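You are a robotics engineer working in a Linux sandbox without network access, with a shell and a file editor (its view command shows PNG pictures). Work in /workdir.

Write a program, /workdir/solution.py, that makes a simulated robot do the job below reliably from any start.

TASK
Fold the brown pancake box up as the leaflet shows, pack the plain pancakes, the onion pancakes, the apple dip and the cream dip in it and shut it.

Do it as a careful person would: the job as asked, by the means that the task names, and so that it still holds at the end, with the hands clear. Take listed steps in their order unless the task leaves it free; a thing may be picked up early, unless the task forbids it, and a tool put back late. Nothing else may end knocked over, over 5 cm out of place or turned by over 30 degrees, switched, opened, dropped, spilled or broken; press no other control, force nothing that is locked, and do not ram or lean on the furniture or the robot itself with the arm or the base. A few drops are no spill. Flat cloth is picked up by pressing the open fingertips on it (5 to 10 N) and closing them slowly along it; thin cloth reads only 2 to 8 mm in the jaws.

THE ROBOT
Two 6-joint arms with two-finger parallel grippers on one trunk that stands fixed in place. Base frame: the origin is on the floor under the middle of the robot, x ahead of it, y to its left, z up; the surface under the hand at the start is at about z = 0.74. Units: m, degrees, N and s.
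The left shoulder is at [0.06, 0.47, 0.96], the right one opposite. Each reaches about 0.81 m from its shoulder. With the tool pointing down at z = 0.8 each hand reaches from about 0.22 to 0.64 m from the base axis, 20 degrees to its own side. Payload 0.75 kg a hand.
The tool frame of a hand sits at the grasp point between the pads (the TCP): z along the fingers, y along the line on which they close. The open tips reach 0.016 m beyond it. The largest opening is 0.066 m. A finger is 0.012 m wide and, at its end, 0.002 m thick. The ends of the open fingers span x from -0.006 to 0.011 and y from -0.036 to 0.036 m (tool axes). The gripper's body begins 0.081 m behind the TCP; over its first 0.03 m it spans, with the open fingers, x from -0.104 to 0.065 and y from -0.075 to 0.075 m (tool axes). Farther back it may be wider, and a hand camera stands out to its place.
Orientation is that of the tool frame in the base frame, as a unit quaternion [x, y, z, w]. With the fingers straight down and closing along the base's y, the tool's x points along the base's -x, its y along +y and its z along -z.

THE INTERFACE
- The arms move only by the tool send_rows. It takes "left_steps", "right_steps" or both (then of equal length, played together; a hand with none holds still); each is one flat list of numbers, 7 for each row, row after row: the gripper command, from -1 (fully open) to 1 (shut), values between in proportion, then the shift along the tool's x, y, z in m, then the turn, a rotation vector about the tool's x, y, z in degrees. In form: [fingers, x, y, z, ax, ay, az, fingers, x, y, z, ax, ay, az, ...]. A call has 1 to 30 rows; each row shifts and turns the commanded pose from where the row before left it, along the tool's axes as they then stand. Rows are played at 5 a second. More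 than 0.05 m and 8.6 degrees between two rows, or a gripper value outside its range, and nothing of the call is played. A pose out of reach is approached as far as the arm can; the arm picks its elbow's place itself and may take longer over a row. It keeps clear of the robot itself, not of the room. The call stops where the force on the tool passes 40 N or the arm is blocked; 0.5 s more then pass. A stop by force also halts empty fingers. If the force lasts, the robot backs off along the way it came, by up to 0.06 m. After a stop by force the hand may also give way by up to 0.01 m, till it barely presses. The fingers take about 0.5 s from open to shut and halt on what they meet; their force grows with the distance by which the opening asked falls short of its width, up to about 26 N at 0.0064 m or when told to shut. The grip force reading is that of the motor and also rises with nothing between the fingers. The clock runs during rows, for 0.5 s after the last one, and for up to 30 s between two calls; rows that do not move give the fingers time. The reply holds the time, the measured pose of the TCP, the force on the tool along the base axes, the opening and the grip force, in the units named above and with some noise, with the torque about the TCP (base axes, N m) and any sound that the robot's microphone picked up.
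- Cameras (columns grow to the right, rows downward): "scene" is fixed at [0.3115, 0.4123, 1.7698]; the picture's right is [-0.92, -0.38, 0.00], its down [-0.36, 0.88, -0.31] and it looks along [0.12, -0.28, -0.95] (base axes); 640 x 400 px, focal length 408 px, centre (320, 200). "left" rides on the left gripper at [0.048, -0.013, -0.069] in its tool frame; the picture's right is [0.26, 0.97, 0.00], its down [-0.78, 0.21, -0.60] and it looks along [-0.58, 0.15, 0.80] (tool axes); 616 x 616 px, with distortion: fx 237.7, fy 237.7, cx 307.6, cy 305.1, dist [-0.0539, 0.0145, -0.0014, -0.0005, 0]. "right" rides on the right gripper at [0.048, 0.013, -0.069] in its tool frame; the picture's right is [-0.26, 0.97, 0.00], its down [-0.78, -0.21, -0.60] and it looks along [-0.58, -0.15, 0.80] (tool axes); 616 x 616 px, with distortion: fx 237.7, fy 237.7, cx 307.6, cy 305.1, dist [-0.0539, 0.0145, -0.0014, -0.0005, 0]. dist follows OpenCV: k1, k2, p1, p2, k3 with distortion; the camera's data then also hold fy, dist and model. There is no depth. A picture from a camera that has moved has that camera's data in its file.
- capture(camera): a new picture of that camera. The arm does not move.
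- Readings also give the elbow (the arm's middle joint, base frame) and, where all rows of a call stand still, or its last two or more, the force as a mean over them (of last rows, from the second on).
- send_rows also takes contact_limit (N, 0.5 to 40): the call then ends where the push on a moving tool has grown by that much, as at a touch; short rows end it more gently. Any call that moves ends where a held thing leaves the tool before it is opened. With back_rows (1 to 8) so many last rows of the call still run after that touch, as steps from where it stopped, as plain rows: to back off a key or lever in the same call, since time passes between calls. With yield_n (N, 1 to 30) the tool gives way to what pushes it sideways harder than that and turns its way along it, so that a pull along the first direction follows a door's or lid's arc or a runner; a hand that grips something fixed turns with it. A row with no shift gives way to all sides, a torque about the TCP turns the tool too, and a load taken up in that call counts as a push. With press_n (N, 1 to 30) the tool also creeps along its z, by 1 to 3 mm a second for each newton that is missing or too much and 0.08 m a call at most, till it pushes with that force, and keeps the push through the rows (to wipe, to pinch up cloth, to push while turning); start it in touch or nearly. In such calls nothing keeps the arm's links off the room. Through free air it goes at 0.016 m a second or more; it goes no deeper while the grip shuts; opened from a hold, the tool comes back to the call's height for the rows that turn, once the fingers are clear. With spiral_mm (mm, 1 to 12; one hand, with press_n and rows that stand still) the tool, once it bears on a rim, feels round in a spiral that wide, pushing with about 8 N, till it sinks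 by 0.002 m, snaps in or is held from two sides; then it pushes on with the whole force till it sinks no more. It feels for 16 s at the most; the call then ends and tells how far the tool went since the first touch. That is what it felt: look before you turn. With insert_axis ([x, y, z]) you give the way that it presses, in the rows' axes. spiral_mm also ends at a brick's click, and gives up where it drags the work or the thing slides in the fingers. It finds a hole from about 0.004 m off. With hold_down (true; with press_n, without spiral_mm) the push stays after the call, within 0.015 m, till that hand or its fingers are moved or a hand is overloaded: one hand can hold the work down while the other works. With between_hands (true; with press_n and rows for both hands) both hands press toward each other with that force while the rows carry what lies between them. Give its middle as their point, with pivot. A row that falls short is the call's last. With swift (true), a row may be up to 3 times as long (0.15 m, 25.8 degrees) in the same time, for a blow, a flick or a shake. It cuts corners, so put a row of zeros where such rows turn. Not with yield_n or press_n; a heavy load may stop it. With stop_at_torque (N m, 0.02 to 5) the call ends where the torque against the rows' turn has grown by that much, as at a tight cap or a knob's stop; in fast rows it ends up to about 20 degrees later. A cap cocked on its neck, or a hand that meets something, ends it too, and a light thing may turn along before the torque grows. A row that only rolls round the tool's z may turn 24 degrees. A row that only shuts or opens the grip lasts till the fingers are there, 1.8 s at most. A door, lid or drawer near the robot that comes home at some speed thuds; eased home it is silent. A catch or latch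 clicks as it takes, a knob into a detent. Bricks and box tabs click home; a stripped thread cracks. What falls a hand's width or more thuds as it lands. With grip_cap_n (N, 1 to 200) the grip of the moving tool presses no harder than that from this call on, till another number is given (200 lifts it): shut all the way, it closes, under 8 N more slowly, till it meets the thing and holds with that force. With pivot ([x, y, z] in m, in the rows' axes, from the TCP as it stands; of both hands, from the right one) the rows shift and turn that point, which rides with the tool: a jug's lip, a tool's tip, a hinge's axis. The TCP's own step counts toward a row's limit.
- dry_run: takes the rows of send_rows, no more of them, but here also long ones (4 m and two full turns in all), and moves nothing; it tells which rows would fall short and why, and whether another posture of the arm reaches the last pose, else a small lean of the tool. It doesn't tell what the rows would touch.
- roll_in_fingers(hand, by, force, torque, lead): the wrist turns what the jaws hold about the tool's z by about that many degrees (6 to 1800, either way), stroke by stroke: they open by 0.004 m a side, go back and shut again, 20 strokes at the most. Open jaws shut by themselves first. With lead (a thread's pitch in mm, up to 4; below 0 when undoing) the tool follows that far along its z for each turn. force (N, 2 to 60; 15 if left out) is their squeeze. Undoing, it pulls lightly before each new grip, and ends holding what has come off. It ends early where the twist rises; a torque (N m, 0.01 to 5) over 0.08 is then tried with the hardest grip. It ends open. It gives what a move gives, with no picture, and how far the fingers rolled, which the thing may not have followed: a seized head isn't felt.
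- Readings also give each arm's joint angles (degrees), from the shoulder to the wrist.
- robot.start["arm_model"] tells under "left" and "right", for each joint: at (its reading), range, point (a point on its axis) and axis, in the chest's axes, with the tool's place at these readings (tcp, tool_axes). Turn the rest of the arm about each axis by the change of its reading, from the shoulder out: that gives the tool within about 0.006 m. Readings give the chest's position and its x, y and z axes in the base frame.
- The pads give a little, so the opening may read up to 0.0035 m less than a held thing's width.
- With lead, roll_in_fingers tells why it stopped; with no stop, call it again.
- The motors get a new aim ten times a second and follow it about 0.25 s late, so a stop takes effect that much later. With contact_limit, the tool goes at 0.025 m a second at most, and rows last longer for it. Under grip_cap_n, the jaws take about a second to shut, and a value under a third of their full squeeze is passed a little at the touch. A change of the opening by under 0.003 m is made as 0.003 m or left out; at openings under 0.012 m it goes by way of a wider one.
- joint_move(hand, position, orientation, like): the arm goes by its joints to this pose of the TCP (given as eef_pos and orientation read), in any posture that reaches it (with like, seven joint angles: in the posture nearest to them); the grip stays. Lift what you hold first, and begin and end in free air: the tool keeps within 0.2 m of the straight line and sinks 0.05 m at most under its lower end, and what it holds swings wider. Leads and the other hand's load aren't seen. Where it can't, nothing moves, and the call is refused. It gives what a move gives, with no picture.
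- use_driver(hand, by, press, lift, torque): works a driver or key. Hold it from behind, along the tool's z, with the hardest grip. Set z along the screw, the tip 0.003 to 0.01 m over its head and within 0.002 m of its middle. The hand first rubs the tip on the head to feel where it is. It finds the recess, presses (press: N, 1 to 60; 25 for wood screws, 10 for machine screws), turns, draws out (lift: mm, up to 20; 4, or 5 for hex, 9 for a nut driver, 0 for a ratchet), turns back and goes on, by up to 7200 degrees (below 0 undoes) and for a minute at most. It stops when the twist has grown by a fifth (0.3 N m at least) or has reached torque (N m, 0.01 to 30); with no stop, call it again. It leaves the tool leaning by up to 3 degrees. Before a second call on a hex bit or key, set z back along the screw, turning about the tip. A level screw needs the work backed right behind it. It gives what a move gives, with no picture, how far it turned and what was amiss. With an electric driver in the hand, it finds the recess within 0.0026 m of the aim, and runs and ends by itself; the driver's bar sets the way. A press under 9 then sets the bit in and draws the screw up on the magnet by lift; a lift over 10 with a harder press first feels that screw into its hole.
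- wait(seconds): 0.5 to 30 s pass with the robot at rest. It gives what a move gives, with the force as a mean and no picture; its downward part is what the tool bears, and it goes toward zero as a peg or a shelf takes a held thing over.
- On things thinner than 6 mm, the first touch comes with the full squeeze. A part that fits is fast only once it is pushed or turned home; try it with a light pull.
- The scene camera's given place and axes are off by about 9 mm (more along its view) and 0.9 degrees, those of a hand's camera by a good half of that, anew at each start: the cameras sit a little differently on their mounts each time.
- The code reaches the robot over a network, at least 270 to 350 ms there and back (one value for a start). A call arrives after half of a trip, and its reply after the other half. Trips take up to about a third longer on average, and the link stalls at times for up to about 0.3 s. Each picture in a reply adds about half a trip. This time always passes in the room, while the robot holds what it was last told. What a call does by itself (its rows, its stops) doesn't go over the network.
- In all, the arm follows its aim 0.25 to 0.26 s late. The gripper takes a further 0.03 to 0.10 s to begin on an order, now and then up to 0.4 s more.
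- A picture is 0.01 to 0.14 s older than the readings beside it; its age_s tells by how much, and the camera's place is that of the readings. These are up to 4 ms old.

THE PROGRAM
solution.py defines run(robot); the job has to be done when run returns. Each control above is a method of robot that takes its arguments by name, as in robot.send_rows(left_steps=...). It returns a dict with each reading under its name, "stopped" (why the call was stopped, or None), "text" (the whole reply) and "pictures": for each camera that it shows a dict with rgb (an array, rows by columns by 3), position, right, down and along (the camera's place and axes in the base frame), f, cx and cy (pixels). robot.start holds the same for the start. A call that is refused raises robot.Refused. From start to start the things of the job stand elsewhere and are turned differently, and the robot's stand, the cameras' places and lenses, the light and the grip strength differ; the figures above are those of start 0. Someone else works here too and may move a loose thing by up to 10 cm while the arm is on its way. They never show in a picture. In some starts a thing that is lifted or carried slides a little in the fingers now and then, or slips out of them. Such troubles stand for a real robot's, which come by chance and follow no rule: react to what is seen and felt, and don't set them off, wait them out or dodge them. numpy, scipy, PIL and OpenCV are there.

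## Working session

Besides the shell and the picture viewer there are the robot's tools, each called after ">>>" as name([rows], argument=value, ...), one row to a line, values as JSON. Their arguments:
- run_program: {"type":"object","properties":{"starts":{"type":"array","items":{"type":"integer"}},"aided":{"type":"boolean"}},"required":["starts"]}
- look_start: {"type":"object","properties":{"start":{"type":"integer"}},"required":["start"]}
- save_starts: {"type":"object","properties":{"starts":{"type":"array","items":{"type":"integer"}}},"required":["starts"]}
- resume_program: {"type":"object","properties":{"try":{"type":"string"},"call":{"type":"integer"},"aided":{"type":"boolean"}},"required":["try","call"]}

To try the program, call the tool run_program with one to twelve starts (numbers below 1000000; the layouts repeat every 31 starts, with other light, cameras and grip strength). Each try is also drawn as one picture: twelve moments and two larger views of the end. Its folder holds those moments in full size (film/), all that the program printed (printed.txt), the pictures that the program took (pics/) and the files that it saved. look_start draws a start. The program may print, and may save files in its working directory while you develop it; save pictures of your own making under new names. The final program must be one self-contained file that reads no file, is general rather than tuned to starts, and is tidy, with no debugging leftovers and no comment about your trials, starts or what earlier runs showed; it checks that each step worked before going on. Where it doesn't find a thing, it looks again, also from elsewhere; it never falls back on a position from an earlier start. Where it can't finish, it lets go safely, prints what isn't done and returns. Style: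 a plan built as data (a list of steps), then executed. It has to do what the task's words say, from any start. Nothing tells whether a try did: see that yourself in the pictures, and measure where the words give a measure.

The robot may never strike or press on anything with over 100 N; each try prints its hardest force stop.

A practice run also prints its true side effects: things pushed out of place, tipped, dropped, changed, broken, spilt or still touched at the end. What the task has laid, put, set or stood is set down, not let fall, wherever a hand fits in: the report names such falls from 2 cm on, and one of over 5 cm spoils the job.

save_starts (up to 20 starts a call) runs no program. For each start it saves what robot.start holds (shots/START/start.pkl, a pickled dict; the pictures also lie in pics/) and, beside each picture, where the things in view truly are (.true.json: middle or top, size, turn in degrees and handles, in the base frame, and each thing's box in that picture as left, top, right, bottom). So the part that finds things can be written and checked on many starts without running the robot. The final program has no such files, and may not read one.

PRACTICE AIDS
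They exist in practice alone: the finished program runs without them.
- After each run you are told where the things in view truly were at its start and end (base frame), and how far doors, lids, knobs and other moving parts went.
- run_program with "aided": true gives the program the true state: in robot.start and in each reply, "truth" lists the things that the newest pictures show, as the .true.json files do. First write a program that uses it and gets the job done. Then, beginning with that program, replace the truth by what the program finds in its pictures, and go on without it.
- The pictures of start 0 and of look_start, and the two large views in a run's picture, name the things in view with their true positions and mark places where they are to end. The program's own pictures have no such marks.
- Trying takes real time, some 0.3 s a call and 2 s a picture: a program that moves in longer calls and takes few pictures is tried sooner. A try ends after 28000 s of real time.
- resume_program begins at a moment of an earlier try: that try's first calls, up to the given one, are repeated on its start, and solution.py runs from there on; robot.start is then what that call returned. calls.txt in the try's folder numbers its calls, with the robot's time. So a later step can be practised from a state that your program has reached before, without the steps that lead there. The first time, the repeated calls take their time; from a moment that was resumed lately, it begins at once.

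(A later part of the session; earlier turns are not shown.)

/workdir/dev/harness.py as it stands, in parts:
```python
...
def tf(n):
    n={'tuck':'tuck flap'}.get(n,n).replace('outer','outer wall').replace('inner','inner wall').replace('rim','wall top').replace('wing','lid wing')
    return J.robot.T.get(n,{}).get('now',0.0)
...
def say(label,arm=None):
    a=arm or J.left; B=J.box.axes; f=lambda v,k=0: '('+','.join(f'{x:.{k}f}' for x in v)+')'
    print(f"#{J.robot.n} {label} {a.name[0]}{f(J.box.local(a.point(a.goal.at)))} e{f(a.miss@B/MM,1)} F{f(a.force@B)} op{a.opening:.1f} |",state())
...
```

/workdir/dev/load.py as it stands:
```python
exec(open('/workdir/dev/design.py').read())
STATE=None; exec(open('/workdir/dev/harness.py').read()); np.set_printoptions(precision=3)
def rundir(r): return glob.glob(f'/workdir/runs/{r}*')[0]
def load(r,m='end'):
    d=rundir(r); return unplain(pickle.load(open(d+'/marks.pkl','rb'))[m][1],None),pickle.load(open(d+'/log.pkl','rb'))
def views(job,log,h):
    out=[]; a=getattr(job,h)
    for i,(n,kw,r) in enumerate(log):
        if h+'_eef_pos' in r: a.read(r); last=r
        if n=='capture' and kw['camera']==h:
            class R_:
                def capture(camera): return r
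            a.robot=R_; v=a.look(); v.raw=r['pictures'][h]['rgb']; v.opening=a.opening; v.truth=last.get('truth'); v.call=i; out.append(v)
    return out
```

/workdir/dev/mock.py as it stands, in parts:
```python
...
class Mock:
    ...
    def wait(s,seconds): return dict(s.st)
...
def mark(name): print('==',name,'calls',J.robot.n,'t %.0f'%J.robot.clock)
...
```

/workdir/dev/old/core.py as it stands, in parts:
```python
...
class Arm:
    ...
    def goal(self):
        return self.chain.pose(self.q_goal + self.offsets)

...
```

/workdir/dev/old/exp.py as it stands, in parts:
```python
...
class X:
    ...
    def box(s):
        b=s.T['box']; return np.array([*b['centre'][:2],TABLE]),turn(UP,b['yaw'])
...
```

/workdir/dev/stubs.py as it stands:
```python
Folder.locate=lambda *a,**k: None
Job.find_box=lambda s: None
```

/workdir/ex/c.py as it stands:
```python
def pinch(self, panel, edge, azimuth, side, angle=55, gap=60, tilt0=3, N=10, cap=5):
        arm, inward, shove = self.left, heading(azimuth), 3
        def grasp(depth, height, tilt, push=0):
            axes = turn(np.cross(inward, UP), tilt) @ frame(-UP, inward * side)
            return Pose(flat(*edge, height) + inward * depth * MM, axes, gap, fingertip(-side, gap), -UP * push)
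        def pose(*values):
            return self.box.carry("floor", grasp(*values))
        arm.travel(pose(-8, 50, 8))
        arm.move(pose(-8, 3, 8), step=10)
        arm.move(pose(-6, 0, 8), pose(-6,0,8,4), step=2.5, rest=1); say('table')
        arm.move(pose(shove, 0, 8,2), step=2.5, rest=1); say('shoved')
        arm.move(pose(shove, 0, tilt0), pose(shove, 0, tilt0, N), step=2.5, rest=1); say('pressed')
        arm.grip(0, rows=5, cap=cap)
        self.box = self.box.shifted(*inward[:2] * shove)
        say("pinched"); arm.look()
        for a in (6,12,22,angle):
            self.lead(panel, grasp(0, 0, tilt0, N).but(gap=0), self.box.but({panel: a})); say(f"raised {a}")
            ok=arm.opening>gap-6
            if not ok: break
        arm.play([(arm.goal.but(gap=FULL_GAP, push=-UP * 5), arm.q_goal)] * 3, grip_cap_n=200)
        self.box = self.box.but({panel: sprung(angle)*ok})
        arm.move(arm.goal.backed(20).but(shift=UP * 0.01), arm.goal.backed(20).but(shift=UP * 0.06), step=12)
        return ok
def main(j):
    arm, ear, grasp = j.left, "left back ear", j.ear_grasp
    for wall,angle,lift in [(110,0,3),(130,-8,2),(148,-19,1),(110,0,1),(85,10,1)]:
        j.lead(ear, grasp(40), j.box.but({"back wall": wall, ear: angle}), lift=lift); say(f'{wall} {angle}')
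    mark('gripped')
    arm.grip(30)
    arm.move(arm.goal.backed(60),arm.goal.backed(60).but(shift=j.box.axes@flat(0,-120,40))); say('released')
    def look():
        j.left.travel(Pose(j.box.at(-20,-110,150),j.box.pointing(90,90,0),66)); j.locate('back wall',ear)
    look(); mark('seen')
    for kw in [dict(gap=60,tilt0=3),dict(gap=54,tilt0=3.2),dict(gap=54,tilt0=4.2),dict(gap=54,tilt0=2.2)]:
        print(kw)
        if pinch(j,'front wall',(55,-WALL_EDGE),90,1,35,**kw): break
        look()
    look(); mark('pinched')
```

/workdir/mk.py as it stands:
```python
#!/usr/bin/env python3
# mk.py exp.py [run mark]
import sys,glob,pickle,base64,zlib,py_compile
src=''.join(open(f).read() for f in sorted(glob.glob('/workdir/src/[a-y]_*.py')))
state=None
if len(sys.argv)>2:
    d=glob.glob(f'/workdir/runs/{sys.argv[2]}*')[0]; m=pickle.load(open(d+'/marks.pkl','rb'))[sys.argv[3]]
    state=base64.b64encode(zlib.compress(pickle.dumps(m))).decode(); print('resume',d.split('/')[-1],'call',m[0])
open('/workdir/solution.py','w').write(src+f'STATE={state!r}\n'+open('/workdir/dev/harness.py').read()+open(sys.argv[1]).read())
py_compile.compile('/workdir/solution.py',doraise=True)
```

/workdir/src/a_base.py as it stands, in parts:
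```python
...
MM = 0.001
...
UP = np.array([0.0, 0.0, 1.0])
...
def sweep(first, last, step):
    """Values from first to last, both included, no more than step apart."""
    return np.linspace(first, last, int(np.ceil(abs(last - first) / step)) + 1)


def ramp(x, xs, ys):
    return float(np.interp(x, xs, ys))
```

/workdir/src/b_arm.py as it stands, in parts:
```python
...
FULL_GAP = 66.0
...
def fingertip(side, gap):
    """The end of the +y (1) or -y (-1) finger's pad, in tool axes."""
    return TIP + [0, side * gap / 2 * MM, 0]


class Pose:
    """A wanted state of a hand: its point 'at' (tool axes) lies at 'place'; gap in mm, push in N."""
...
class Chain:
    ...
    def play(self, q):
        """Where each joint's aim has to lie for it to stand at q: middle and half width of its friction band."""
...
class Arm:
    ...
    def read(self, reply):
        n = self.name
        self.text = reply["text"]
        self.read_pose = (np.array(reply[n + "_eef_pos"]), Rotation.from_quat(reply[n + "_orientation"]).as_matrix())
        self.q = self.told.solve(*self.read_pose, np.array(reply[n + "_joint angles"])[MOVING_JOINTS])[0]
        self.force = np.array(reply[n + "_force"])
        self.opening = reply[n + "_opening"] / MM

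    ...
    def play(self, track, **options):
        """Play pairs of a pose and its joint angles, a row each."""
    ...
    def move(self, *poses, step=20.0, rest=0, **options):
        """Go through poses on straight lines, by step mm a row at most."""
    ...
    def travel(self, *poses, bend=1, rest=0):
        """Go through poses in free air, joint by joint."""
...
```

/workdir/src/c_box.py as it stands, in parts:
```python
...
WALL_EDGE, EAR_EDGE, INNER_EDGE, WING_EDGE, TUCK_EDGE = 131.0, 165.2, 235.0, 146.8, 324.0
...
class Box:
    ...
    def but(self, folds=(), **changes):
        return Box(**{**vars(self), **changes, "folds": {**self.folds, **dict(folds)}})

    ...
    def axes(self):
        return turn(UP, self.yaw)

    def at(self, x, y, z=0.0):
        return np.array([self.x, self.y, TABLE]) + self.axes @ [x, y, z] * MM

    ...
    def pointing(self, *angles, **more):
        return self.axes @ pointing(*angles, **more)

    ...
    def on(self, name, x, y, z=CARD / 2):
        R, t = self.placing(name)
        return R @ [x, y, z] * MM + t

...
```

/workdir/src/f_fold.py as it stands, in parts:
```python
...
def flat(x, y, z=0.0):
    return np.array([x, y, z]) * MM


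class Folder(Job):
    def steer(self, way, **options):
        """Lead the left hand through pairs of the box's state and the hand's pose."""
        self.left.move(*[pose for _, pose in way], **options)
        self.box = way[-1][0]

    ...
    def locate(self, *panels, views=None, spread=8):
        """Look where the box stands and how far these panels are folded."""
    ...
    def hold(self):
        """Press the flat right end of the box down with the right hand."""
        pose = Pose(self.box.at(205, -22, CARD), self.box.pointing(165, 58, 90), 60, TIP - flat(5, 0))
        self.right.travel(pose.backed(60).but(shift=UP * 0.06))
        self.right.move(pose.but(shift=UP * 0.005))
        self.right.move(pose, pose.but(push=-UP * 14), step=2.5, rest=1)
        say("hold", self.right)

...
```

>>> resume_program(try="024_start13", call=55, aided=true)

```text
start 13: the program ran to its end; ended at 257 s after 61 calls; force stops 0; side effects: none; picture: runs/026_start13/film.png
truly, at the start (base frame, m): brown pancake box middle [0.341, 0.166, 0.741], turned -86.0 degrees; plain pancakes middle [0.478, -0.209, 0.757], turned 86.0 degrees; brown pancake box inside top [0.345, 0.166, 0.743], turned -86.0 degrees; onion pancakes middle [0.578, -0.133, 0.757], turned 86.0 degrees; apple dip middle [0.483, -0.127, 0.757], turned 86.0 degrees; cream dip middle [0.573, -0.215, 0.757], turned 86.0 degrees; brown pancake box right front ear middle [0.251, 0.028, 0.741], turned to -0.0 degrees (shut 90.0, open 0.0); brown pancake box front wall middle [0.241, 0.159, 0.741], turned to 0.0 degrees (shut 90.0, open 0.0); brown pancake box right outer wall middle [0.35, 0.031, 0.741], turned to 0.0 degrees (shut 90.0, open 0.0); brown pancake box right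 wall top middle [0.352, -0.004, 0.741], turned to 0.0 degrees (shut 90.0, open 0.0); small red tray middle [0.528, -0.171, 0.746], turned 86.0 degrees; brown pancake box right inner wall middle [0.355, -0.038, 0.741], turned to 0.0 degrees (shut 90.0, open 0.0); brown pancake box right back ear middle [0.449, 0.042, 0.741], turned to 0.0 degrees (shut 90.0, open 0.0); brown pancake box back wall middle [0.441, 0.172, 0.741], turned to -0.0 degrees (shut 90.0, open 0.0); brown pancake box left front ear middle [0.233, 0.29, 0.741], turned to -0.0 degrees (shut 90.0, open 0.0); brown pancake box left outer wall middle [0.332, 0.3, 0.741], turned to 0.0 degrees (shut 90.0, open 0.0)
truly, at the end (base frame, m): brown pancake box middle [0.422, 0.288, 0.741], turned -79.0 degrees; plain pancakes middle [0.478, -0.209, 0.757], turned 86.0 degrees; brown pancake box inside top [0.426, 0.289, 0.743], turned -79.0 degrees; onion pancakes middle [0.578, -0.133, 0.757], turned 86.0 degrees; apple dip middle [0.483, -0.127, 0.757], turned 86.0 degrees; cream dip middle [0.573, -0.215, 0.757], turned 86.0 degrees; brown pancake box front wall middle [0.324, 0.268, 0.742], turned to 0.0 degrees (shut 90.0, open 0.0); brown pancake box left front ear middle [0.299, 0.397, 0.742], turned to 0.9 degrees (shut 90.0, open 0.0); brown pancake box right front ear middle [0.351, 0.14, 0.742], turned to 0.6 degrees (shut 90.0, open 0.0); brown pancake box left outer wall middle [0.395, 0.42, 0.742], turned to 0.0 degrees (shut 90.0, open 0.0); brown pancake box back wall middle [0.504, 0.305, 0.769], turned to 61.4 degrees (shut 90.0, open 0.0); brown pancake box lid middle [0.551, 0.314, 0.856], turned to -0.5 degrees (shut 90.0, open 0.0); brown pancake box right outer wall middle [0.449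, 0.156, 0.742], turned to 0.0 degrees (shut 90.0, open 0.0); brown pancake box left wall top middle [0.388, 0.455, 0.742], turned to 0.8 degrees (shut 90.0, open 0.0); brown pancake box left back ear middle [0.476, 0.433, 0.769], turned to 3.6 degrees (shut 90.0, open 0.0); brown pancake box left lid wing middle [0.529, 0.428, 0.857], turned to 0.0 degrees (shut 90.0, open 0.0)
truly, parts that move: brown pancake box right front ear turns from 90 (shut) to 0 (open) degrees: -0 at the start, -0 to 0.6 on the way, 0.6 at the end; brown pancake box front wall turns from 90 (shut) to 0 (open) degrees: 0 at the start, 0 to 5.8 on the way, 0 at the end; brown pancake box right outer wall turns from 90 (shut) to 0 (open) degrees: 0 at the start, 0 to 0.1 on the way, 0 at the end; brown pancake box right wall top turns from 90 (shut) to 0 (open) degrees: 0 at the start, 0 to 0 on the way, 0 at the end; brown pancake box right inner wall turns from 90 (shut) to 0 (open) degrees: 0 at the start, 0 to 0 on the way, -0 at the end; brown pancake box right back ear turns from 90 (shut) to 0 (open) degrees: 0 at the start, -1.2 to 0 on the way, -1.1 at the end; brown pancake box back wall turns from 90 (shut) to 0 (open) degrees: -0 at the start, -0 to 139.4 on the way, 61.4 at the end; brown pancake box left front ear turns from 90 (shut) to 0 (open) degrees: -0 at the start, -0 to 1.5 on the way, 0.9 at the end
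6,-0) bw=68
{'gap': 60, 'tilt0': 3}
#67 table l(56,-137,-1) e(0.5,-0.3,-0.9) F(-4,-3,6) op60.1 | d(6,6,-0) bw=68
#68 shoved l(55,-130,-1) e(0.1,-2.1,-0.8) F(-6,-4,4) op60.1 | d(6,8,-0) bw=67
#69 pressed l(53,-129,-1) e(-2.2,-1.4,-1.3) F(-2,-1,11) op59.6 | d(5,9,-0) bw=67
#70 pinched l(53,-133,-1) e(-2.2,-1.7,-1.4) F(-2,-1,12) op58.5 | d(5,6,-0) bw=67
#72 raised 6 l(53,-133,5) e(-2.1,-1.8,-1.4) F(-7,-6,14) op58.5 | d(5,6,-0) fw=6 bw=67
#73 raised 12 l(53,-130,11) e(-1.6,0.0,-1.8) F(-5,-5,10) op52.6 | d(5,6,-0) bw=67
locate [ 3.33 -0.81  0.87  0.    0.  ] [0.2  0.54 0.1  8.   8.  ] 111 {'back wall': 80, 'left back ear': 10}
{'gap': 54, 'tilt0': 3.2}
#80 table l(55,-138,-1) e(-0.1,-1.1,-0.9) F(-3,-3,11) op54.0 | d(5,5,-0) bw=65
#81 shoved l(55,-137,-1) e(-0.1,-8.7,-0.6) F(-10,-11,10) op55.3 | d(5,5,-0) bw=65
#82 pressed l(53,-129,-1) e(-1.6,-0.8,-1.2) F(1,1,13) op53.8 | d(4,10,-0) bw=65
#83 pinched l(53,-132,-1) e(-1.6,-1.0,-1.1) F(-1,-0,14) op53.1 | d(4,7,-0) bw=65
#85 raised 6 l(54,-130,4) e(-1.3,1.0,-2.2) F(-2,-0,8) op39.9 | d(4,4,-0) bw=65
locate [ 4.28 -0.34  0.73  2.06  0.  ] [0.2  0.54 0.1  1.13 8.  ] 111 {'back wall': 82, 'left back ear': 10}
{'gap': 54, 'tilt0': 4.2}
#92 table l(54,-137,-1) e(-0.5,0.1,-1.0) F(-3,-1,7) op53.5 | d(5,6,-0) bw=64
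#93 shoved l(54,-128,-0) e(-0.7,0.1,-0.2) F(-6,-4,4) op53.6 | d(5,10,-0) bw=64
#94 pressed l(53,-128,-1) e(-2.3,0.1,-1.1) F(2,0,12) op53.3 | d(5,10,-0) bw=64
#95 pinched l(53,-135,-2) e(-2.2,-3.8,-1.6) F(-0,-2,15) op44.8 | d(5,7,-0) bw=63
#97 raised 6 l(54,-129,3) e(-1.4,1.7,-3.1) F(-4,-2,5) op26.2 | d(6,5,-0) bw=63
locate [8.88 1.6  2.83 5.6  0.  ] [0.21 0.54 0.1  1.78 8.  ] 109 {'back wall': 88, 'left back ear': 10}
{'gap': 54, 'tilt0': 2.2}
#104 table l(55,-136,-0) e(0.1,0.8,-0.2) F(1,-0,3) op54.0 | d(6,6,-1) bw=62
#105 shoved l(54,-129,-0) e(-1.2,-1.0,-0.2) F(-6,-5,2) op54.0 | d(5,8,0) bw=62
#106 pressed l(53,-128,-0) e(-1.8,-0.3,-0.5) F(1,1,15) op54.0 | d(5,9,-1) bw=62
#107 pinched l(53,-131,-0) e(-1.8,-0.1,-0.4) F(-1,-1,16) op53.5 | d(5,6,-1) bw=62
#109 raised 6 l(53,-131,6) e(-1.7,-0.2,-0.5) F(-6,-5,14) op53.6 | d(5,6,-1) fw=6 bw=62
#110 raised 12 l(53,-128,10) e(-2.2,1.7,-2.9) F(-2,-1,4) op36.3 | d(6,3,-1) bw=62
locate [5.33 0.06 1.07 2.28 0.  ] [0.22 0.53 0.1  2.39 8.  ] 112 {'back wall': 90, 'left back ear': 10}
locate [-0.1  -0.21  0.02  2.13  0.  ] [0.21 0.53 0.1  7.32 8.  ] 113 {'back wall': 92, 'left back ear': 10}
== pinched #116 t=257 d(6,6,-1) bw=61 lbe=4
== end #116 t=257 d(6,6,-1) bw=61 lbe=4
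```

```bash
cd /workdir && head -12 runs/026_start13/printed.txt; python3 - <<'EOF'
import pickle,numpy as np
for run in ['024','025','026']:
    import glob
    L=pickle.load(open(glob.glob(f'runs/{run}*')[0]+'/log.pkl','rb'))
    out=[]
    for n,kw,r in L:
        for t in r.get('truth',[]):
            if t['name'].endswith('back wall') and 'clock' in r: out.append((round(r['clock']),round(t['now'],1)))
    print(run,[o for o in out if o[0]>135])
print([t for t in r['truth'] if 'back wall' in t['name']] if 'truth' in r else r.keys())
print(L[3][2]['text'])
EOF
```

```text
#56 110 0 l(-138,53,45) e(1.6,-0.7,-0.8) F(-2,7,-8) op2.2 | d(7,1,-2) tilt1 bw=106
#57 130 -8 l(-138,44,41) e(0.8,-0.7,0.4) F(-0,2,4) op2.1 | d(6,1,-2) tilt1 lbe=-7 bw=126
#58 148 -19 l(-137,40,38) e(0.0,1.7,1.3) F(-2,5,-8) op3.1 | d(7,2,-2) tilt1 lbe=-14 bw=139
#59 110 0 l(-140,54,45) e(0.0,0.1,1.0) F(2,-5,4) op2.1 | d(1,-7,-8) tilt2 lbe=5 bw=109
#60 85 10 l(-139,66,46) e(0.3,-0.3,-1.5) F(1,-6,4) op2.0 | d(2,-3,-6) tilt4 lbe=16 low=2 lwt=2 bw=86
== gripped #60 t=147 d(2,-3,-6) tilt4 lbe=16 low=2 lwt=2 bw=86
#62 released l(-183,-57,126) e(0.9,1.7,-0.4) F(-1,7,-6) op30.0 | d(3,-8,-4) lbe=4 bw=68
locate [-13.35   0.99  -3.59  -4.79  -0.  ] [0.2  0.52 0.11 0.56 8.  ] 112 {'back wall': 80, 'left back ear': 10}
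== seen #64 t=159 d(6,6,-0) bw=68
{'gap': 60, 'tilt0': 3}
#67 table l(56,-137,-1) e(0.5,-0.3,-0.9) F(-4,-3,6) op60.1 | d(6,6,-0) bw=68
#68 shoved l(55,-130,-1) e(0.1,-2.1,-0.8) F(-6,-4,4) op60.1 | d(6,8,-0) bw=67
024 [(136, 74.1), (139, 121.4), (141, 85.6), (143, 75.5), (144, 73.3), (146, 71.5), (147, 68.7), (152, 52.3), (154, 52.1), (156, 52.1), (162, 52.1), (165, 52.1), (167, 52.1), (170, 51.8), (176, 51.8), (179, 51.4), (180, 50.9), (183, 50.9), (184, 50.9), (186, 50.9), (196, 50.9), (199, 50.9), (201, 50.9), (204, 50.9), (206, 50.9), (209, 50.9), (211, 50.9), (214, 50.9), (216, 50.9)]
025 [(136, 74.1), (138, 105.8), (140, 126.4), (142, 138.6), (144, 142.8), (145, 145.1), (148, 134.5), (150, 112.9), (153, 86.9), (155, 79.2), (156, 79.2), (163, 79.2)]
026 [(136, 74.1), (138, 105.9), (140, 126.3), (142, 139.4), (145, 108.7), (147, 86.3), (149, 71.9), (152, 67.6), (159, 67.6), (161, 67.6), (163, 67.6), (164, 67.6), (166, 67.2), (168, 67.0), (174, 66.9), (176, 66.9), (178, 66.7), (179, 65.4), (182, 65.4), (183, 65.4), (186, 65.4), (187, 65.4), (189, 65.4), (191, 65.4), (192, 65.1), (199, 65.1), (201, 64.6), (203, 63.7), (205, 63.7), (207, 63.7), (209, 63.7), (211, 63.7), (213, 63.7), (214, 63.5), (216, 63.5), (223, 63.4), (225, 63.2), (227, 62.3), (229, 62.3), (230, 62.3), (233, 62.3), (235, 62.3), (236, 62.3), (238, 62.1), (240, 62.1), (246, 62.1), (248, 62.1), (250, 61.9), (251, 61.4), (254, 61.4), (255, 61.4), (257, 61.4)]
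[{'name': 'brown pancake box back wall', 'centre': [0.504, 0.305, 0.769], 'moves': 'turns', 'axis': [0.2, -0.98, 0.0], 'pivot': [0.49, 0.302, 0.741], 'now': 61.4, 'shut_open': [90.0, 0.0]}]
clock: 142.2
left_eef_pos: [0.4157, 0.4494, 0.7772]
left_orientation: [-0.428, 0.778, -0.445, 0.118]
left_force: [4.5, 3.0, -7.5]
left_moment: [-0.44, 0.12, -0.1]
left_opening: 0.0031
left_grasp_force: 19.5
left_joint angles: [-21.8, 30.9, 0.0, 138.2, 104.0, 51.5, -63.2]
left_elbow: [0.2503, 0.5461, 1.1869]
right_eef_pos: [0.3314, -0.2542, 1.0072]
right_orientation: [-0.019, 1.0, -0.002, 0.011]
right_force: [0.4, 1.4, -0.2]
right_moment: [0.04, 0.0, -0.03]
right_opening: 0.0659
right_grasp_force: 0.0
right_joint angles: [39.1, -2.0, 0.0, 102.6, -1.0, 78.6, 37.1]
right_elbow: [0.0978, -0.4389, 1.262]
left joints allow a turn about the tool's z of: [110.0, -240.0]
chest position: [-0.0001, 0.0001, 0.96]
chest axes: [[1.0, 0.0, 0.0], [0.0, 1.0, 0.0], [0.0, 0.0, 1.0]]
```

```bash
cd /workdir
python3 - <<'EOF'
s=open('/workdir/ex/c.py').read()
s=s[:s.index('def main')]
s=s.replace("for a in (6,12,22,angle):","for a in steps:").replace("cap=5):","cap=5, steps=(35,)):").replace('; arm.look()','')
s=s.replace("""        arm.move(pose(-6, 0, 8), pose(-6,0,8,4), step=2.5, rest=1); say('table')
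        arm.move(pose(shove, 0, 8,2), step=2.5, rest=1); say('shoved')
        arm.move(pose(shove, 0, tilt0), pose(shove, 0, tilt0, N), step=2.5, rest=1); say('pressed')
""","""        arm.move(pose(-6, 0, 8), pose(shove, 0, 8), pose(shove, 0, tilt0), pose(shove, 0, tilt0, N), step=2.5, rest=1); say('pressed')
""")
s=s.replace("""        arm.play([(arm.goal.but(gap=FULL_GAP, push=-UP * 5), arm.q_goal)] * 3, grip_cap_n=200)
""","""        arm.play([(arm.goal.but(gap=FULL_GAP, push=-UP * 5), arm.q_goal)] * 3, grip_cap_n=200); say('open')
        arm.move(arm.goal.but(shift=-self.box.axes@inward*4*MM,push=(0,0,0))); say('off')
""")
s+='''
def main(j):
    def look():
        j.left.travel(Pose(j.box.at(-20,-110,150),j.box.pointing(90,90,0),66)); j.locate('front wall')
    for kw in [dict(gap=65,tilt0=2.3,steps=(7,)),dict(gap=65,tilt0=2.3,steps=(8,12,16,24,35))]:
        print(kw)
        pinch(j,'front wall',(55,-WALL_EDGE),90,1,35,**kw)
        j.box=j.box.but({'front wall':0}); look(); say('looked')
        if tf('front wall')>10: break
        j.left.move(Pose(j.box.at(55,-110,40),j.box.pointing(90,90,0),0),Pose(j.box.at(55,-110,3),j.box.pointing(90,90,0),0),Pose(j.box.at(55,-110,40),j.box.pointing(90,90,0),0))
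    mark('pinched')
'''
open('/workdir/ex/c.py','w').write(s)
EOF
./mk.py ex/c.py 026_start13 seen
```

```text
resume 026_start13 call 64
```

>>> resume_program(try="026_start13", call=64, aided=true)

```text
start 13: the program ran to its end; ended at 209 s after 23 calls; force stops 0; side effects: none; picture: runs/027_start13/film.png
truly, at the start (base frame, m): brown pancake box middle [0.341, 0.166, 0.741], turned -86.0 degrees; plain pancakes middle [0.478, -0.209, 0.757], turned 86.0 degrees; brown pancake box inside top [0.345, 0.166, 0.743], turned -86.0 degrees; onion pancakes middle [0.578, -0.133, 0.757], turned 86.0 degrees; apple dip middle [0.483, -0.127, 0.757], turned 86.0 degrees; cream dip middle [0.573, -0.215, 0.757], turned 86.0 degrees; brown pancake box right front ear middle [0.251, 0.028, 0.741], turned to -0.0 degrees (shut 90.0, open 0.0); brown pancake box front wall middle [0.241, 0.159, 0.741], turned to 0.0 degrees (shut 90.0, open 0.0); brown pancake box right outer wall middle [0.35, 0.031, 0.741], turned to 0.0 degrees (shut 90.0, open 0.0); brown pancake box right wall top middle [0.352, -0.004, 0.741], turned to 0.0 degrees (shut 90.0, open 0.0); small red tray middle [0.528, -0.171, 0.746], turned 86.0 degrees; brown pancake box right inner wall middle [0.355, -0.038, 0.741], turned to 0.0 degrees (shut 90.0, open 0.0); brown pancake box right back ear middle [0.449, 0.042, 0.741], turned to 0.0 degrees (shut 90.0, open 0.0); brown pancake box back wall middle [0.441, 0.172, 0.741], turned to -0.0 degrees (shut 90.0, open 0.0); brown pancake box left front ear middle [0.233, 0.29, 0.741], turned to -0.0 degrees (shut 90.0, open 0.0); brown pancake box left outer wall middle [0.332, 0.3, 0.741], turned to 0.0 degrees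 (shut 90.0, open 0.0)
truly, at the end (base frame, m): brown pancake box middle [0.396, 0.287, 0.741], turned -83.0 degrees; plain pancakes middle [0.478, -0.209, 0.757], turned 86.0 degrees; brown pancake box inside top [0.4, 0.288, 0.743], turned -83.0 degrees; onion pancakes middle [0.578, -0.133, 0.757], turned 86.0 degrees; apple dip middle [0.483, -0.127, 0.757], turned 86.0 degrees; cream dip middle [0.573, -0.215, 0.757], turned 86.0 degrees; brown pancake box front wall middle [0.297, 0.275, 0.742], turned to 0.0 degrees (shut 90.0, open 0.0); brown pancake box right front ear middle [0.313, 0.145, 0.742], turned to 0.5 degrees (shut 90.0, open 0.0); brown pancake box right outer wall middle [0.412, 0.153, 0.742], turned to 0.0 degrees (shut 90.0, open 0.0); brown pancake box right wall top middle [0.417, 0.118, 0.742], turned to 0.0 degrees (shut 90.0, open 0.0); brown pancake box right inner wall middle [0.421, 0.084, 0.742], turned to -0.0 degrees (shut 90.0, open 0.0); brown pancake box left front ear middle [0.282, 0.405, 0.742], turned to 1.2 degrees (shut 90.0, open 0.0); brown pancake box back wall middle [0.478, 0.297, 0.77], turned to 65.5 degrees (shut 90.0, open 0.0); brown pancake box right back ear middle [0.494, 0.167, 0.769], turned to -1.1 degrees (shut 90.0, open 0.0); brown pancake box left outer wall middle [0.38, 0.421, 0.742], turned to 0.2 degrees (shut 90.0, open 0.0); brown pancake box lid middle [0.519, 0.302, 0.86], turned to -0.1 degrees (shut 90.0, open 0.0)
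truly, parts that move: brown pancake box right front ear turns from 90 (shut) to 0 (open) degrees: -0 at the start, -0 to 0.5 on the way, 0.5 at the end; brown pancake box front wall turns from 90 (shut) to 0 (open) degrees: 0 at the start, 0 to 8.4 on the way, 0 at the end; brown pancake box right outer wall turns from 90 (shut) to 0 (open) degrees: 0 at the start, 0 to 0.1 on the way, 0 at the end; brown pancake box right wall top turns from 90 (shut) to 0 (open) degrees: 0 at the start, 0 to 0 on the way, 0 at the end; brown pancake box right inner wall turns from 90 (shut) to 0 (open) degrees: 0 at the start, 0 to 0 on the way, -0 at the end; brown pancake box right back ear turns from 90 (shut) to 0 (open) degrees: 0 at the start, -1.2 to 0 on the way, -1.1 at the end; brown pancake box back wall turns from 90 (shut) to 0 (open) degrees: -0 at the start, -0 to 139.4 on the way, 65.5 at the end; brown pancake box left front ear turns from 90 (shut) to 0 (open) degrees: -0 at the start, -0 to 1.5 on the way, 1.2 at the end
{'gap': 65, 'tilt0': 2.3, 'steps': (7,)}
#67 pressed l(53,-130,-1) e(-1.8,-1.9,-0.8) F(-2,-1,7) op65.9 | d(5,9,-0) bw=67
#68 pinched l(53,-133,-1) e(-1.9,-1.6,-0.6) F(-1,-2,9) op64.5 | d(5,6,-0) bw=67
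#69 raised 7 l(53,-132,7) e(-1.8,-1.4,-0.3) F(-8,-6,14) op64.3 | d(5,6,-0) fw=8 bw=67
#70 open l(54,-132,8) e(-0.6,-1.3,0.5) F(-2,-1,-3) op65.9 | d(5,7,1) bw=66
#71 off l(56,-134,7) e(1.3,0.6,-0.2) F(6,6,-5) op65.9 | d(6,7,1) bw=66
locate [ 0.57 -0.37  0.65  0.36] [0.2  0.71 0.1  2.03] 111 {'front wall': 0}
#74 looked l(-19,-107,152) e(2.9,3.1,2.0) F(5,6,-1) op65.9 | d(6,6,-0) bw=66 lbe=4
{'gap': 65, 'tilt0': 2.3, 'steps': (8, 12, 16, 24, 35)}
#78 pressed l(54,-128,-1) e(-1.2,-0.4,-1.0) F(-0,1,15) op65.2 | d(4,10,-0) bw=66
#79 pinched l(54,-131,-1) e(-1.2,-0.3,-0.8) F(-0,1,14) op64.4 | d(4,7,-0) bw=66
#80 raised 8 l(54,-131,8) e(-1.2,-0.2,-0.6) F(-6,-5,13) op64.1 | d(4,7,-0) fw=8 bw=66
#81 raised 12 l(54,-129,12) e(-1.2,1.0,-0.6) F(-3,-2,11) op58.9 | d(5,6,-0) bw=66
#82 open l(55,-131,14) e(-0.1,-0.6,0.7) F(1,-0,-3) op65.7 | d(5,7,-0) bw=66
#83 off l(56,-133,14) e(1.2,0.9,0.8) F(7,6,-6) op65.7 | d(5,7,-0) bw=66
locate [ 1.35  0.54  0.38 -0.04] [0.2  0.71 0.1  2.01] 110 {'front wall': 0}
#86 looked l(-19,-109,149) e(1.3,1.8,-0.7) F(5,6,-3) op65.7 | d(6,6,-0) bw=66 lbe=4
== pinched #87 t=209 d(6,6,-0) bw=66
== end #87 t=209 d(6,6,-0) bw=66
```

```bash
cd /workdir && python3 - <<'EOF'
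s=open('/workdir/ex/c.py').read()
s=s.replace("[dict(gap=65,tilt0=2.3,steps=(7,)),dict(gap=65,tilt0=2.3,steps=(8,12,16,24,35))]","[dict(gap=65,tilt0=2.3,N=16,cap=10,steps=(8,12,16,24,35)),dict(gap=65,tilt0=2.3,N=24,cap=16,steps=(8,12,16,24,35))]")
s=s.replace('''say(f"raised {a}")''','''say(f"raised {a} "+arm.text.split('left_grasp_force')[1][:6])''')
open('/workdir/ex/c.py','w').write(s)
EOF
./mk.py ex/c.py 026_start13 seen
```

```text
resume 026_start13 call 64
```

>>> resume_program(try="026_start13", call=64, aided=true)

```text
start 13: the program ran to its end; ended at 187 s after 14 calls; force stops 0; side effects: none; picture: runs/028_start13/film.png
truly, at the start (base frame, m): brown pancake box middle [0.341, 0.166, 0.741], turned -86.0 degrees; plain pancakes middle [0.478, -0.209, 0.757], turned 86.0 degrees; brown pancake box inside top [0.345, 0.166, 0.743], turned -86.0 degrees; onion pancakes middle [0.578, -0.133, 0.757], turned 86.0 degrees; apple dip middle [0.483, -0.127, 0.757], turned 86.0 degrees; cream dip middle [0.573, -0.215, 0.757], turned 86.0 degrees; brown pancake box right front ear middle [0.251, 0.028, 0.741], turned to -0.0 degrees (shut 90.0, open 0.0); brown pancake box front wall middle [0.241, 0.159, 0.741], turned to 0.0 degrees (shut 90.0, open 0.0); brown pancake box right outer wall middle [0.35, 0.031, 0.741], turned to 0.0 degrees (shut 90.0, open 0.0); brown pancake box right wall top middle [0.352, -0.004, 0.741], turned to 0.0 degrees (shut 90.0, open 0.0); small red tray middle [0.528, -0.171, 0.746], turned 86.0 degrees; brown pancake box right inner wall middle [0.355, -0.038, 0.741], turned to 0.0 degrees (shut 90.0, open 0.0); brown pancake box right back ear middle [0.449, 0.042, 0.741], turned to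 0.0 degrees (shut 90.0, open 0.0); brown pancake box back wall middle [0.441, 0.172, 0.741], turned to -0.0 degrees (shut 90.0, open 0.0); brown pancake box left front ear middle [0.233, 0.29, 0.741], turned to -0.0 degrees (shut 90.0, open 0.0); brown pancake box left outer wall middle [0.332, 0.3, 0.741], turned to 0.0 degrees (shut 90.0, open 0.0)
truly, at the end (base frame, m): brown pancake box middle [0.394, 0.287, 0.741], turned -84.0 degrees; plain pancakes middle [0.478, -0.209, 0.757], turned 86.0 degrees; brown pancake box inside top [0.398, 0.287, 0.743], turned -84.0 degrees; onion pancakes middle [0.578, -0.133, 0.757], turned 86.0 degrees; apple dip middle [0.483, -0.127, 0.757], turned 86.0 degrees; cream dip middle [0.573, -0.215, 0.757], turned 86.0 degrees; brown pancake box front wall middle [0.295, 0.276, 0.749], turned to 13.3 degrees (shut 90.0, open 0.0); brown pancake box left front ear middle [0.281, 0.406, 0.749], turned to 1.2 degrees (shut 90.0, open 0.0); brown pancake box right front ear middle [0.311, 0.146, 0.749], turned to 0.5 degrees (shut 90.0, open 0.0); brown pancake box left outer wall middle [0.378, 0.421, 0.742], turned to 0.3 degrees (shut 90.0, open 0.0); brown pancake box back wall middle [0.475, 0.296, 0.77], turned to 66.2 degrees (shut 90.0, open 0.0); brown pancake box lid middle [0.515, 0.301, 0.861], turned to -0.1 degrees (shut 90.0, open 0.0); brown pancake box right outer wall middle [0.409, 0.153, 0.742], turned to 0.0 degrees (shut 90.0, open 0.0); brown pancake box left wall top middle [0.374, 0.456, 0.742], turned to 1.1 degrees (shut 90.0, open 0.0); brown pancake box left lid wing middle [0.502, 0.416, 0.863], turned to 0.0 degrees (shut 90.0, open 0.0); brown pancake box left back ear middle [0.458, 0.426,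 0.77], turned to 4.0 degrees (shut 90.0, open 0.0)
truly, parts that move: brown pancake box right front ear turns from 90 (shut) to 0 (open) degrees: -0 at the start, -0 to 0.5 on the way, 0.5 at the end; brown pancake box front wall turns from 90 (shut) to 0 (open) degrees: 0 at the start, 0 to 35.4 on the way, 13.3 at the end; brown pancake box right outer wall turns from 90 (shut) to 0 (open) degrees: 0 at the start, 0 to 0.1 on the way, 0 at the end; brown pancake box right wall top turns from 90 (shut) to 0 (open) degrees: 0 at the start, 0 to 0 on the way, 0 at the end; brown pancake box right inner wall turns from 90 (shut) to 0 (open) degrees: 0 at the start, 0 to 0 on the way, -0 at the end; brown pancake box right back ear turns from 90 (shut) to 0 (open) degrees: 0 at the start, -1.2 to 0 on the way, -1.1 at the end; brown pancake box back wall turns from 90 (shut) to 0 (open) degrees: -0 at the start, -0 to 67.6 on the way, 66.2 at the end; brown pancake box left front ear turns from 90 (shut) to 0 (open) degrees: -0 at the start, -0 to 1.2 on the way, 1.2 at the end
{'gap': 65, 'tilt0': 2.3, 'N': 16, 'cap': 10, 'steps': (8, 12, 16, 24, 35)}
#67 pressed l(53,-130,-1) e(-1.7,-1.7,-0.6) F(4,1,16) op65.9 | d(5,9,-0) bw=67
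#68 pinched l(53,-132,-1) e(-1.9,-1.5,-0.8) F(-0,-1,15) op64.5 | d(5,6,-0) bw=67
#69 raised 8 : 8.8
 l(53,-132,8) e(-1.7,-1.3,-0.4) F(-6,-6,20) op64.3 | d(5,6,-0) fw=9 bw=67
#70 raised 12 : 9.2
 l(53,-131,13) e(-1.8,-1.1,-0.3) F(-6,-7,21) op64.0 | d(5,6,-0) fw=13 bw=67
#71 raised 16 : 8.8
 l(53,-130,17) e(-1.6,-1.1,-0.1) F(-8,-8,24) op63.8 | d(5,6,-0) fw=17 bw=67
#72 raised 24 : 9.0
 l(53,-127,26) e(-1.8,-0.9,0.5) F(-9,-8,24) op63.4 | d(5,6,-0) fw=25 bw=67
#73 raised 35 : 10.0 l(53,-122,37) e(-1.7,-1.8,1.3) F(-5,-4,22) op59.6 | d(5,7,-0) fw=35 bw=66
#74 open l(55,-122,38) e(0.4,-1.0,2.5) F(-2,-4,3) op64.5 | d(5,8,-0) fw=13 bw=66
#75 off l(57,-122,38) e(2.3,2.2,2.2) F(5,7,-0) op65.1 | d(5,9,-0) fw=13 bw=66
locate [ 3.03 -0.81  0.52 10.97] [0.37 0.73 0.11 2.1 ] 108 {'front wall': 11}
#78 looked l(-20,-112,151) e(2.2,0.6,1.2) F(6,7,0) op65.9 | d(4,6,-1) fw=13 bw=66 lbe=4
== pinched #78 t=186 d(4,6,-1) fw=13 bw=66 lbe=4
== end #78 t=186 d(4,6,-1) fw=13 bw=66 lbe=4
```

```bash
cd /workdir
cat > ex/d.py <<'EOF'
def main(j):
    arm, wall = j.left, "front wall"
    j.hold(); j.locate('front wall'); mark('held')
    def at(fold):
        box = j.box.but({wall: fold})
        gap, dip = ramp(fold, [70, 120], [56, 20]), ramp(fold, [30, 60, 90, 130], [68, 80, 90, 72])
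        depth = ramp(fold,[80,100],[8,0])
        pad = fingertip(-1, gap) - flat(0, 0, depth)
        return (box, Pose(box.on(wall, 40, -WALL_EDGE + 10 - depth, 0), box.pointing(90, dip), gap, pad))
    def go(*folds):
        for f in folds:
            j.steer([at(x) for x in sweep(j.box.folds[wall],f,4)]); say(f'to {f:.0f}')
    j.box=j.box.but({wall:12})
    first = at(12)[1].but(shift=j.box.axes @ flat(0, -10))
    arm.travel(first.but(shift=UP * 0.1)); arm.move(first, step=12); say("behind")
    go(40,80,120,135,143,152,62); mark('once')
    go(150,62)
    go(150); j.robot.wait(seconds=10); go(62)
    rest=tf(wall)
    def inner(fold):
        box = j.box.but({wall: fold}); return Pose(box.on(wall, 40, -WALL_EDGE + 8, 3), box.pointing(90, 80), 56, fingertip(1,56))
    for d in (8,16,24,36):
        arm.move(inner(rest+8),inner(rest-d),step=4); say(f'back {d}')
        arm.move(inner(rest+8),step=4); say('free')
EOF
python3 dev/mock.py ex/d.py 028_start13 pinched 2>&1 | cut -c1-200 | head -20; ./mk.py ex/d.py 028_start13 pinched
```

```text
== held calls 3 t 8
  ! l  guard:-8(rail@8/9)
  ! l go:12 guard:-1(rail@0/8)
== once calls 12 t 31
  ! l  guard:-26(rail@26/27) front wall:7(finger@19/27) Q5 19
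  ! l  guard:-26(rail@0/4)
  ! l  guard:-27(rail@6/7) front wall:7(finger@6/7) Q5 18
  ! l  guard:-27(rail@0/6) Q5 19
  ! l  guard:-26(rail@5/9) front wall:5(finger@7/9) Q5 17
  ! l  front wall:5(finger@0/8) guard:-26(rail@2/8) Q5 18
  ! l  guard:-25(rail@1/12) front wall:2(finger@11/12) table:1(finger@11/12) Q5 16
  ! l  front wall:2(finger@3/11) table:5(finger@0/11) guard:-25(rail@9/11) Q5 16
== end calls 25 t 76
resume 028_start13 call 78
```

```bash
cd /workdir && sed -i 's/\[68, 80, 90, 72\]/[74, 82, 90, 72]/; s/flat(0, -10))/flat(0, -7))/' ex/d.py && python3 dev/mock.py ex/d.py 028_start13 pinched 2>&1 | cut -c1-200 | head -3; ./mk.py ex/d.py 028_start13 pinched
```

```text
== held calls 3 t 8
  ! l  guard:2(rail@8/9)
== once calls 12 t 31
resume 028_start13 call 78
```

>>> resume_program(try="028_start13", call=78, aided=true)

```text
start 13: the program ran to its end; ended at 272 s after 26 calls; force stops 0; side effects: cake box right inner is still touched; picture: runs/029_start13/film.png
truly, at the start (base frame, m): brown pancake box middle [0.341, 0.166, 0.741], turned -86.0 degrees; plain pancakes middle [0.478, -0.209, 0.757], turned 86.0 degrees; brown pancake box inside top [0.345, 0.166, 0.743], turned -86.0 degrees; onion pancakes middle [0.578, -0.133, 0.757], turned 86.0 degrees; apple dip middle [0.483, -0.127, 0.757], turned 86.0 degrees; cream dip middle [0.573, -0.215, 0.757], turned 86.0 degrees; brown pancake box right front ear middle [0.251, 0.028, 0.741], turned to -0.0 degrees (shut 90.0, open 0.0); brown pancake box front wall middle [0.241, 0.159, 0.741], turned to 0.0 degrees (shut 90.0, open 0.0); brown pancake box right outer wall middle [0.35, 0.031, 0.741], turned to 0.0 degrees (shut 90.0, open 0.0); brown pancake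 box right wall top middle [0.352, -0.004, 0.741], turned to 0.0 degrees (shut 90.0, open 0.0); small red tray middle [0.528, -0.171, 0.746], turned 86.0 degrees; brown pancake box right inner wall middle [0.355, -0.038, 0.741], turned to 0.0 degrees (shut 90.0, open 0.0); brown pancake box right back ear middle [0.449, 0.042, 0.741], turned to 0.0 degrees (shut 90.0, open 0.0); brown pancake box back wall middle [0.441, 0.172, 0.741], turned to -0.0 degrees (shut 90.0, open 0.0); brown pancake box left front ear middle [0.233, 0.29, 0.741], turned to -0.0 degrees (shut 90.0, open 0.0); brown pancake box left outer wall middle [0.332, 0.3, 0.741], turned to 0.0 degrees (shut 90.0, open 0.0)
truly, at the end (base frame, m): brown pancake box middle [0.407, 0.288, 0.742], turned -87.0 degrees; plain pancakes middle [0.478, -0.209, 0.757], turned 86.0 degrees; brown pancake box inside top [0.411, 0.288, 0.743], turned -87.0 degrees; onion pancakes middle [0.578, -0.133, 0.757], turned 86.0 degrees; apple dip middle [0.483, -0.127, 0.757], turned 86.0 degrees; cream dip middle [0.573, -0.215, 0.757], turned 86.0 degrees; brown pancake box right inner wall middle [0.42, 0.084, 0.741], turned to 0.1 degrees (shut 90.0, open 0.0); brown pancake box right wall top middle [0.418, 0.119, 0.741], turned to -0.1 degrees (shut 90.0, open 0.0); brown pancake box front wall middle [0.325, 0.283, 0.77], turned to 63.8 degrees (shut 90.0, open 0.0); brown pancake box right outer wall middle [0.415, 0.153, 0.742], turned to -0.0 degrees (shut 90.0, open 0.0); brown pancake box right front ear middle [0.332, 0.152, 0.768], turned to -1.1 degrees (shut 90.0, open 0.0); brown pancake box right back ear middle [0.497, 0.162, 0.769], turned to -1.1 degrees (shut 90.0, open 0.0); brown pancake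 box left front ear middle [0.317, 0.414, 0.768], turned to -1.1 degrees (shut 90.0, open 0.0); brown pancake box back wall middle [0.489, 0.293, 0.77], turned to 65.7 degrees (shut 90.0, open 0.0); brown pancake box right lid wing middle [0.538, 0.18, 0.862], turned to 0.3 degrees (shut 90.0, open 0.0); brown pancake box left outer wall middle [0.399, 0.423, 0.742], turned to 0.0 degrees (shut 90.0, open 0.0)
truly, parts that move: brown pancake box right front ear turns from 90 (shut) to 0 (open) degrees: -0 at the start, -5 to 0.5 on the way, -1.1 at the end; brown pancake box front wall turns from 90 (shut) to 0 (open) degrees: 0 at the start, 0 to 138.1 on the way, 63.8 at the end; brown pancake box right outer wall turns from 90 (shut) to 0 (open) degrees: 0 at the start, -0.6 to 1.8 on the way, -0 at the end; brown pancake box right wall top turns from 90 (shut) to 0 (open) degrees: 0 at the start, -0.1 to 1.8 on the way, -0.1 at the end; brown pancake box right inner wall turns from 90 (shut) to 0 (open) degrees: 0 at the start, 0 to 2.2 on the way, 0.1 at the end; brown pancake box right back ear turns from 90 (shut) to 0 (open) degrees: 0 at the start, -1.2 to 0 on the way, -1.1 at the end; brown pancake box back wall turns from 90 (shut) to 0 (open) degrees: -0 at the start, -0 to 67.6 on the way, 65.7 at the end; brown pancake box left front ear turns from 90 (shut) to 0 (open) degrees: -0 at the start, -5 to 1.2 on the way, -1.1 at the end
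#81 hold r(207,-22,2) e(1.5,-0.2,-0.8) F(2,-2,20) op60.1 | d(4,5,0) fw=13 bw=66
locate [-0.39  1.69  0.16  1.13] [0.43 0.83 0.12 2.1 ] 96 {'front wall': 12}
== held #82 t=195 d(6,5,-0) fw=13 bw=66
#84 behind l(42,-136,13) e(2.4,-1.1,0.7) F(1,-1,4) op56.0 | d(6,5,-0) fw=13 bw=66
#85 to 40 l(41,-123,36) e(0.8,-6.7,-3.0) F(-0,-4,-10) op56.8 | d(6,9,-1) tilt3 riw=2 fw=27 rwt=2 bw=66
#86 to 80 l(39,-87,59) e(-0.9,-5.9,-1.6) F(-8,-11,2) op49.8 | d(7,19,-4) tilt2 fw=63 row=2 bw=66
#87 to 120 l(43,-46,48) e(3.5,-2.1,1.2) F(5,4,-0) op20.6 | d(7,19,-4) fw=105 bw=66
#88 to 135 l(44,-36,42) e(4.3,-2.2,2.8) F(-4,-6,8) op20.4 | d(7,19,-4) fw=119 bw=66
#89 to 143 l(44,-30,36) e(4.3,-1.9,2.5) F(-5,-6,8) op20.2 | d(7,19,-4) fw=128 bw=66
#90 to 152 l(45,-25,31) e(4.5,-0.9,4.0) F(-8,-9,12) op20.4 | d(7,19,-4) fw=138 rfe=-2 bw=66 lfe=-2
#91 to 62 l(41,-99,54) e(1.1,-0.7,0.1) F(7,6,-5) op56.6 | d(7,19,-4) fw=74 bw=66
== once #91 t=219 d(7,19,-4) fw=74 bw=66
#92 to 150 l(43,-25,32) e(3.4,-0.2,2.9) F(-4,-7,12) op21.1 | d(7,19,-4) fw=137 rfe=-2 bw=66 lfe=-2
#93 to 62 l(41,-99,54) e(1.2,-0.0,0.2) F(7,6,-5) op56.3 | d(7,19,-4) fw=77 bw=66
#94 to 150 l(43,-25,33) e(3.3,-0.6,4.0) F(-5,-7,9) op19.2 | d(7,19,-4) fw=137 rfe=-2 bw=66 lfe=-2
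#96 to 62 l(41,-98,55) e(1.1,0.6,1.0) F(6,7,-6) op55.9 | d(7,19,-4) fw=82 bw=66
#97 back 8 l(42,-81,55) e(2.3,1.8,0.9) F(8,5,-6) op56.1 | d(7,19,-4) fw=65 bw=66
#98 free l(40,-68,56) e(0.2,-0.2,0.9) F(-6,-5,2) op55.9 | d(7,19,-4) fw=65 bw=66
#99 back 16 l(41,-87,52) e(1.0,2.6,1.2) F(8,6,-6) op56.1 | d(7,19,-4) fw=59 bw=66
#100 free l(40,-68,56) e(0.2,0.0,0.7) F(-7,-4,1) op55.9 | d(7,19,-4) fw=65 bw=66
#101 back 24 l(40,-94,49) e(-0.1,2.9,0.6) F(7,6,-5) op56.1 | d(7,19,-4) fw=52 bw=66
#102 free l(39,-67,56) e(-0.5,0.8,0.8) F(-6,-4,2) op55.9 | d(7,19,-4) fw=65 bw=66
#103 back 36 l(40,-104,42) e(0.4,1.6,0.6) F(4,3,2) op56.1 | d(7,19,-4) fw=41 bw=66
#104 free l(41,-67,57) e(0.9,1.2,1.6) F(-6,-4,-1) op55.9 | d(7,19,-4) fw=64 bw=66
== end #104 t=272 d(7,19,-4) fw=64 bw=66
```

```bash
cd /workdir
python3 - <<'EOF'
import pickle,glob
for run in ['024','023','022','025']:
    L=pickle.load(open(glob.glob(f'runs/{run}*')[0]+'/log.pkl','rb'))
    print(run)
    for n,kw,r in L:
        T={t['name'].replace('brown pancake box','').strip():t for t in r.get('truth',[])}
        if T and 'clock' in r and 'back wall' in T and 3<T['back wall']['now']<75 and r['clock']<136+(run=='025')*30: print(round(r['clock']),'tilt',T.get('',{}).get('tilt'),{''.join(w[0] for w in k.split()):v['now'] for k,v in T.items() if abs(v.get('now',0))>0.25})
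print(T.get(''))
EOF
```

```text
024
126 tilt 2 {'lbe': 39.9, 'bw': 7.2, 'fw': 1.7}
128 tilt 3 {'lbe': 26.2, 'bw': 17.0, 'fw': 3.0}
130 tilt 4 {'lbe': 5.2, 'bw': 32.6, 'fw': 4.3}
132 tilt 3 {'lbe': -1.8, 'bw': 48.7, 'fw': 3.4}
134 tilt 2 {'lbe': -0.9, 'bw': 72.5, 'fw': 1.8}
136 tilt 2 {'lbe': 0.8, 'low': 0.3, 'bw': 74.1, 'lfe': 0.3, 'fw': 1.9}
023
129 tilt 17 {'lbe': -38.7, 'llw': 0.3, 'bw': 10.8, 'l': -0.5, 'lfe': 0.6, 'fw': 2.8}
131 tilt 15 {'lbe': -43.1, 'llw': 0.3, 'bw': 10.4, 'l': -0.6, 'lfe': 0.5, 'fw': 2.9}
022
123 tilt 0 {'lbe': 36.8, 'bw': 7.8}
124 tilt 0 {'lbe': 23.2, 'bw': 18.6, 'fw': 0.3}
126 tilt 1 {'lbe': 2.1, 'bw': 34.6, 'fw': 1.3}
128 tilt 1 {'lbe': -2.5, 'bw': 50.9, 'fw': 1.3}
025
136 tilt 2 {'lbe': 0.8, 'low': 0.3, 'bw': 74.1, 'lfe': 0.3, 'fw': 1.9}
{'name': 'brown pancake box', 'centre': [0.426, 0.275, 0.741], 'size': [0.206, 0.138, 0.003], 'yaw': -69.0, 'tilt': 0, 'foot_top_z': [0.74, 0.743]}
```

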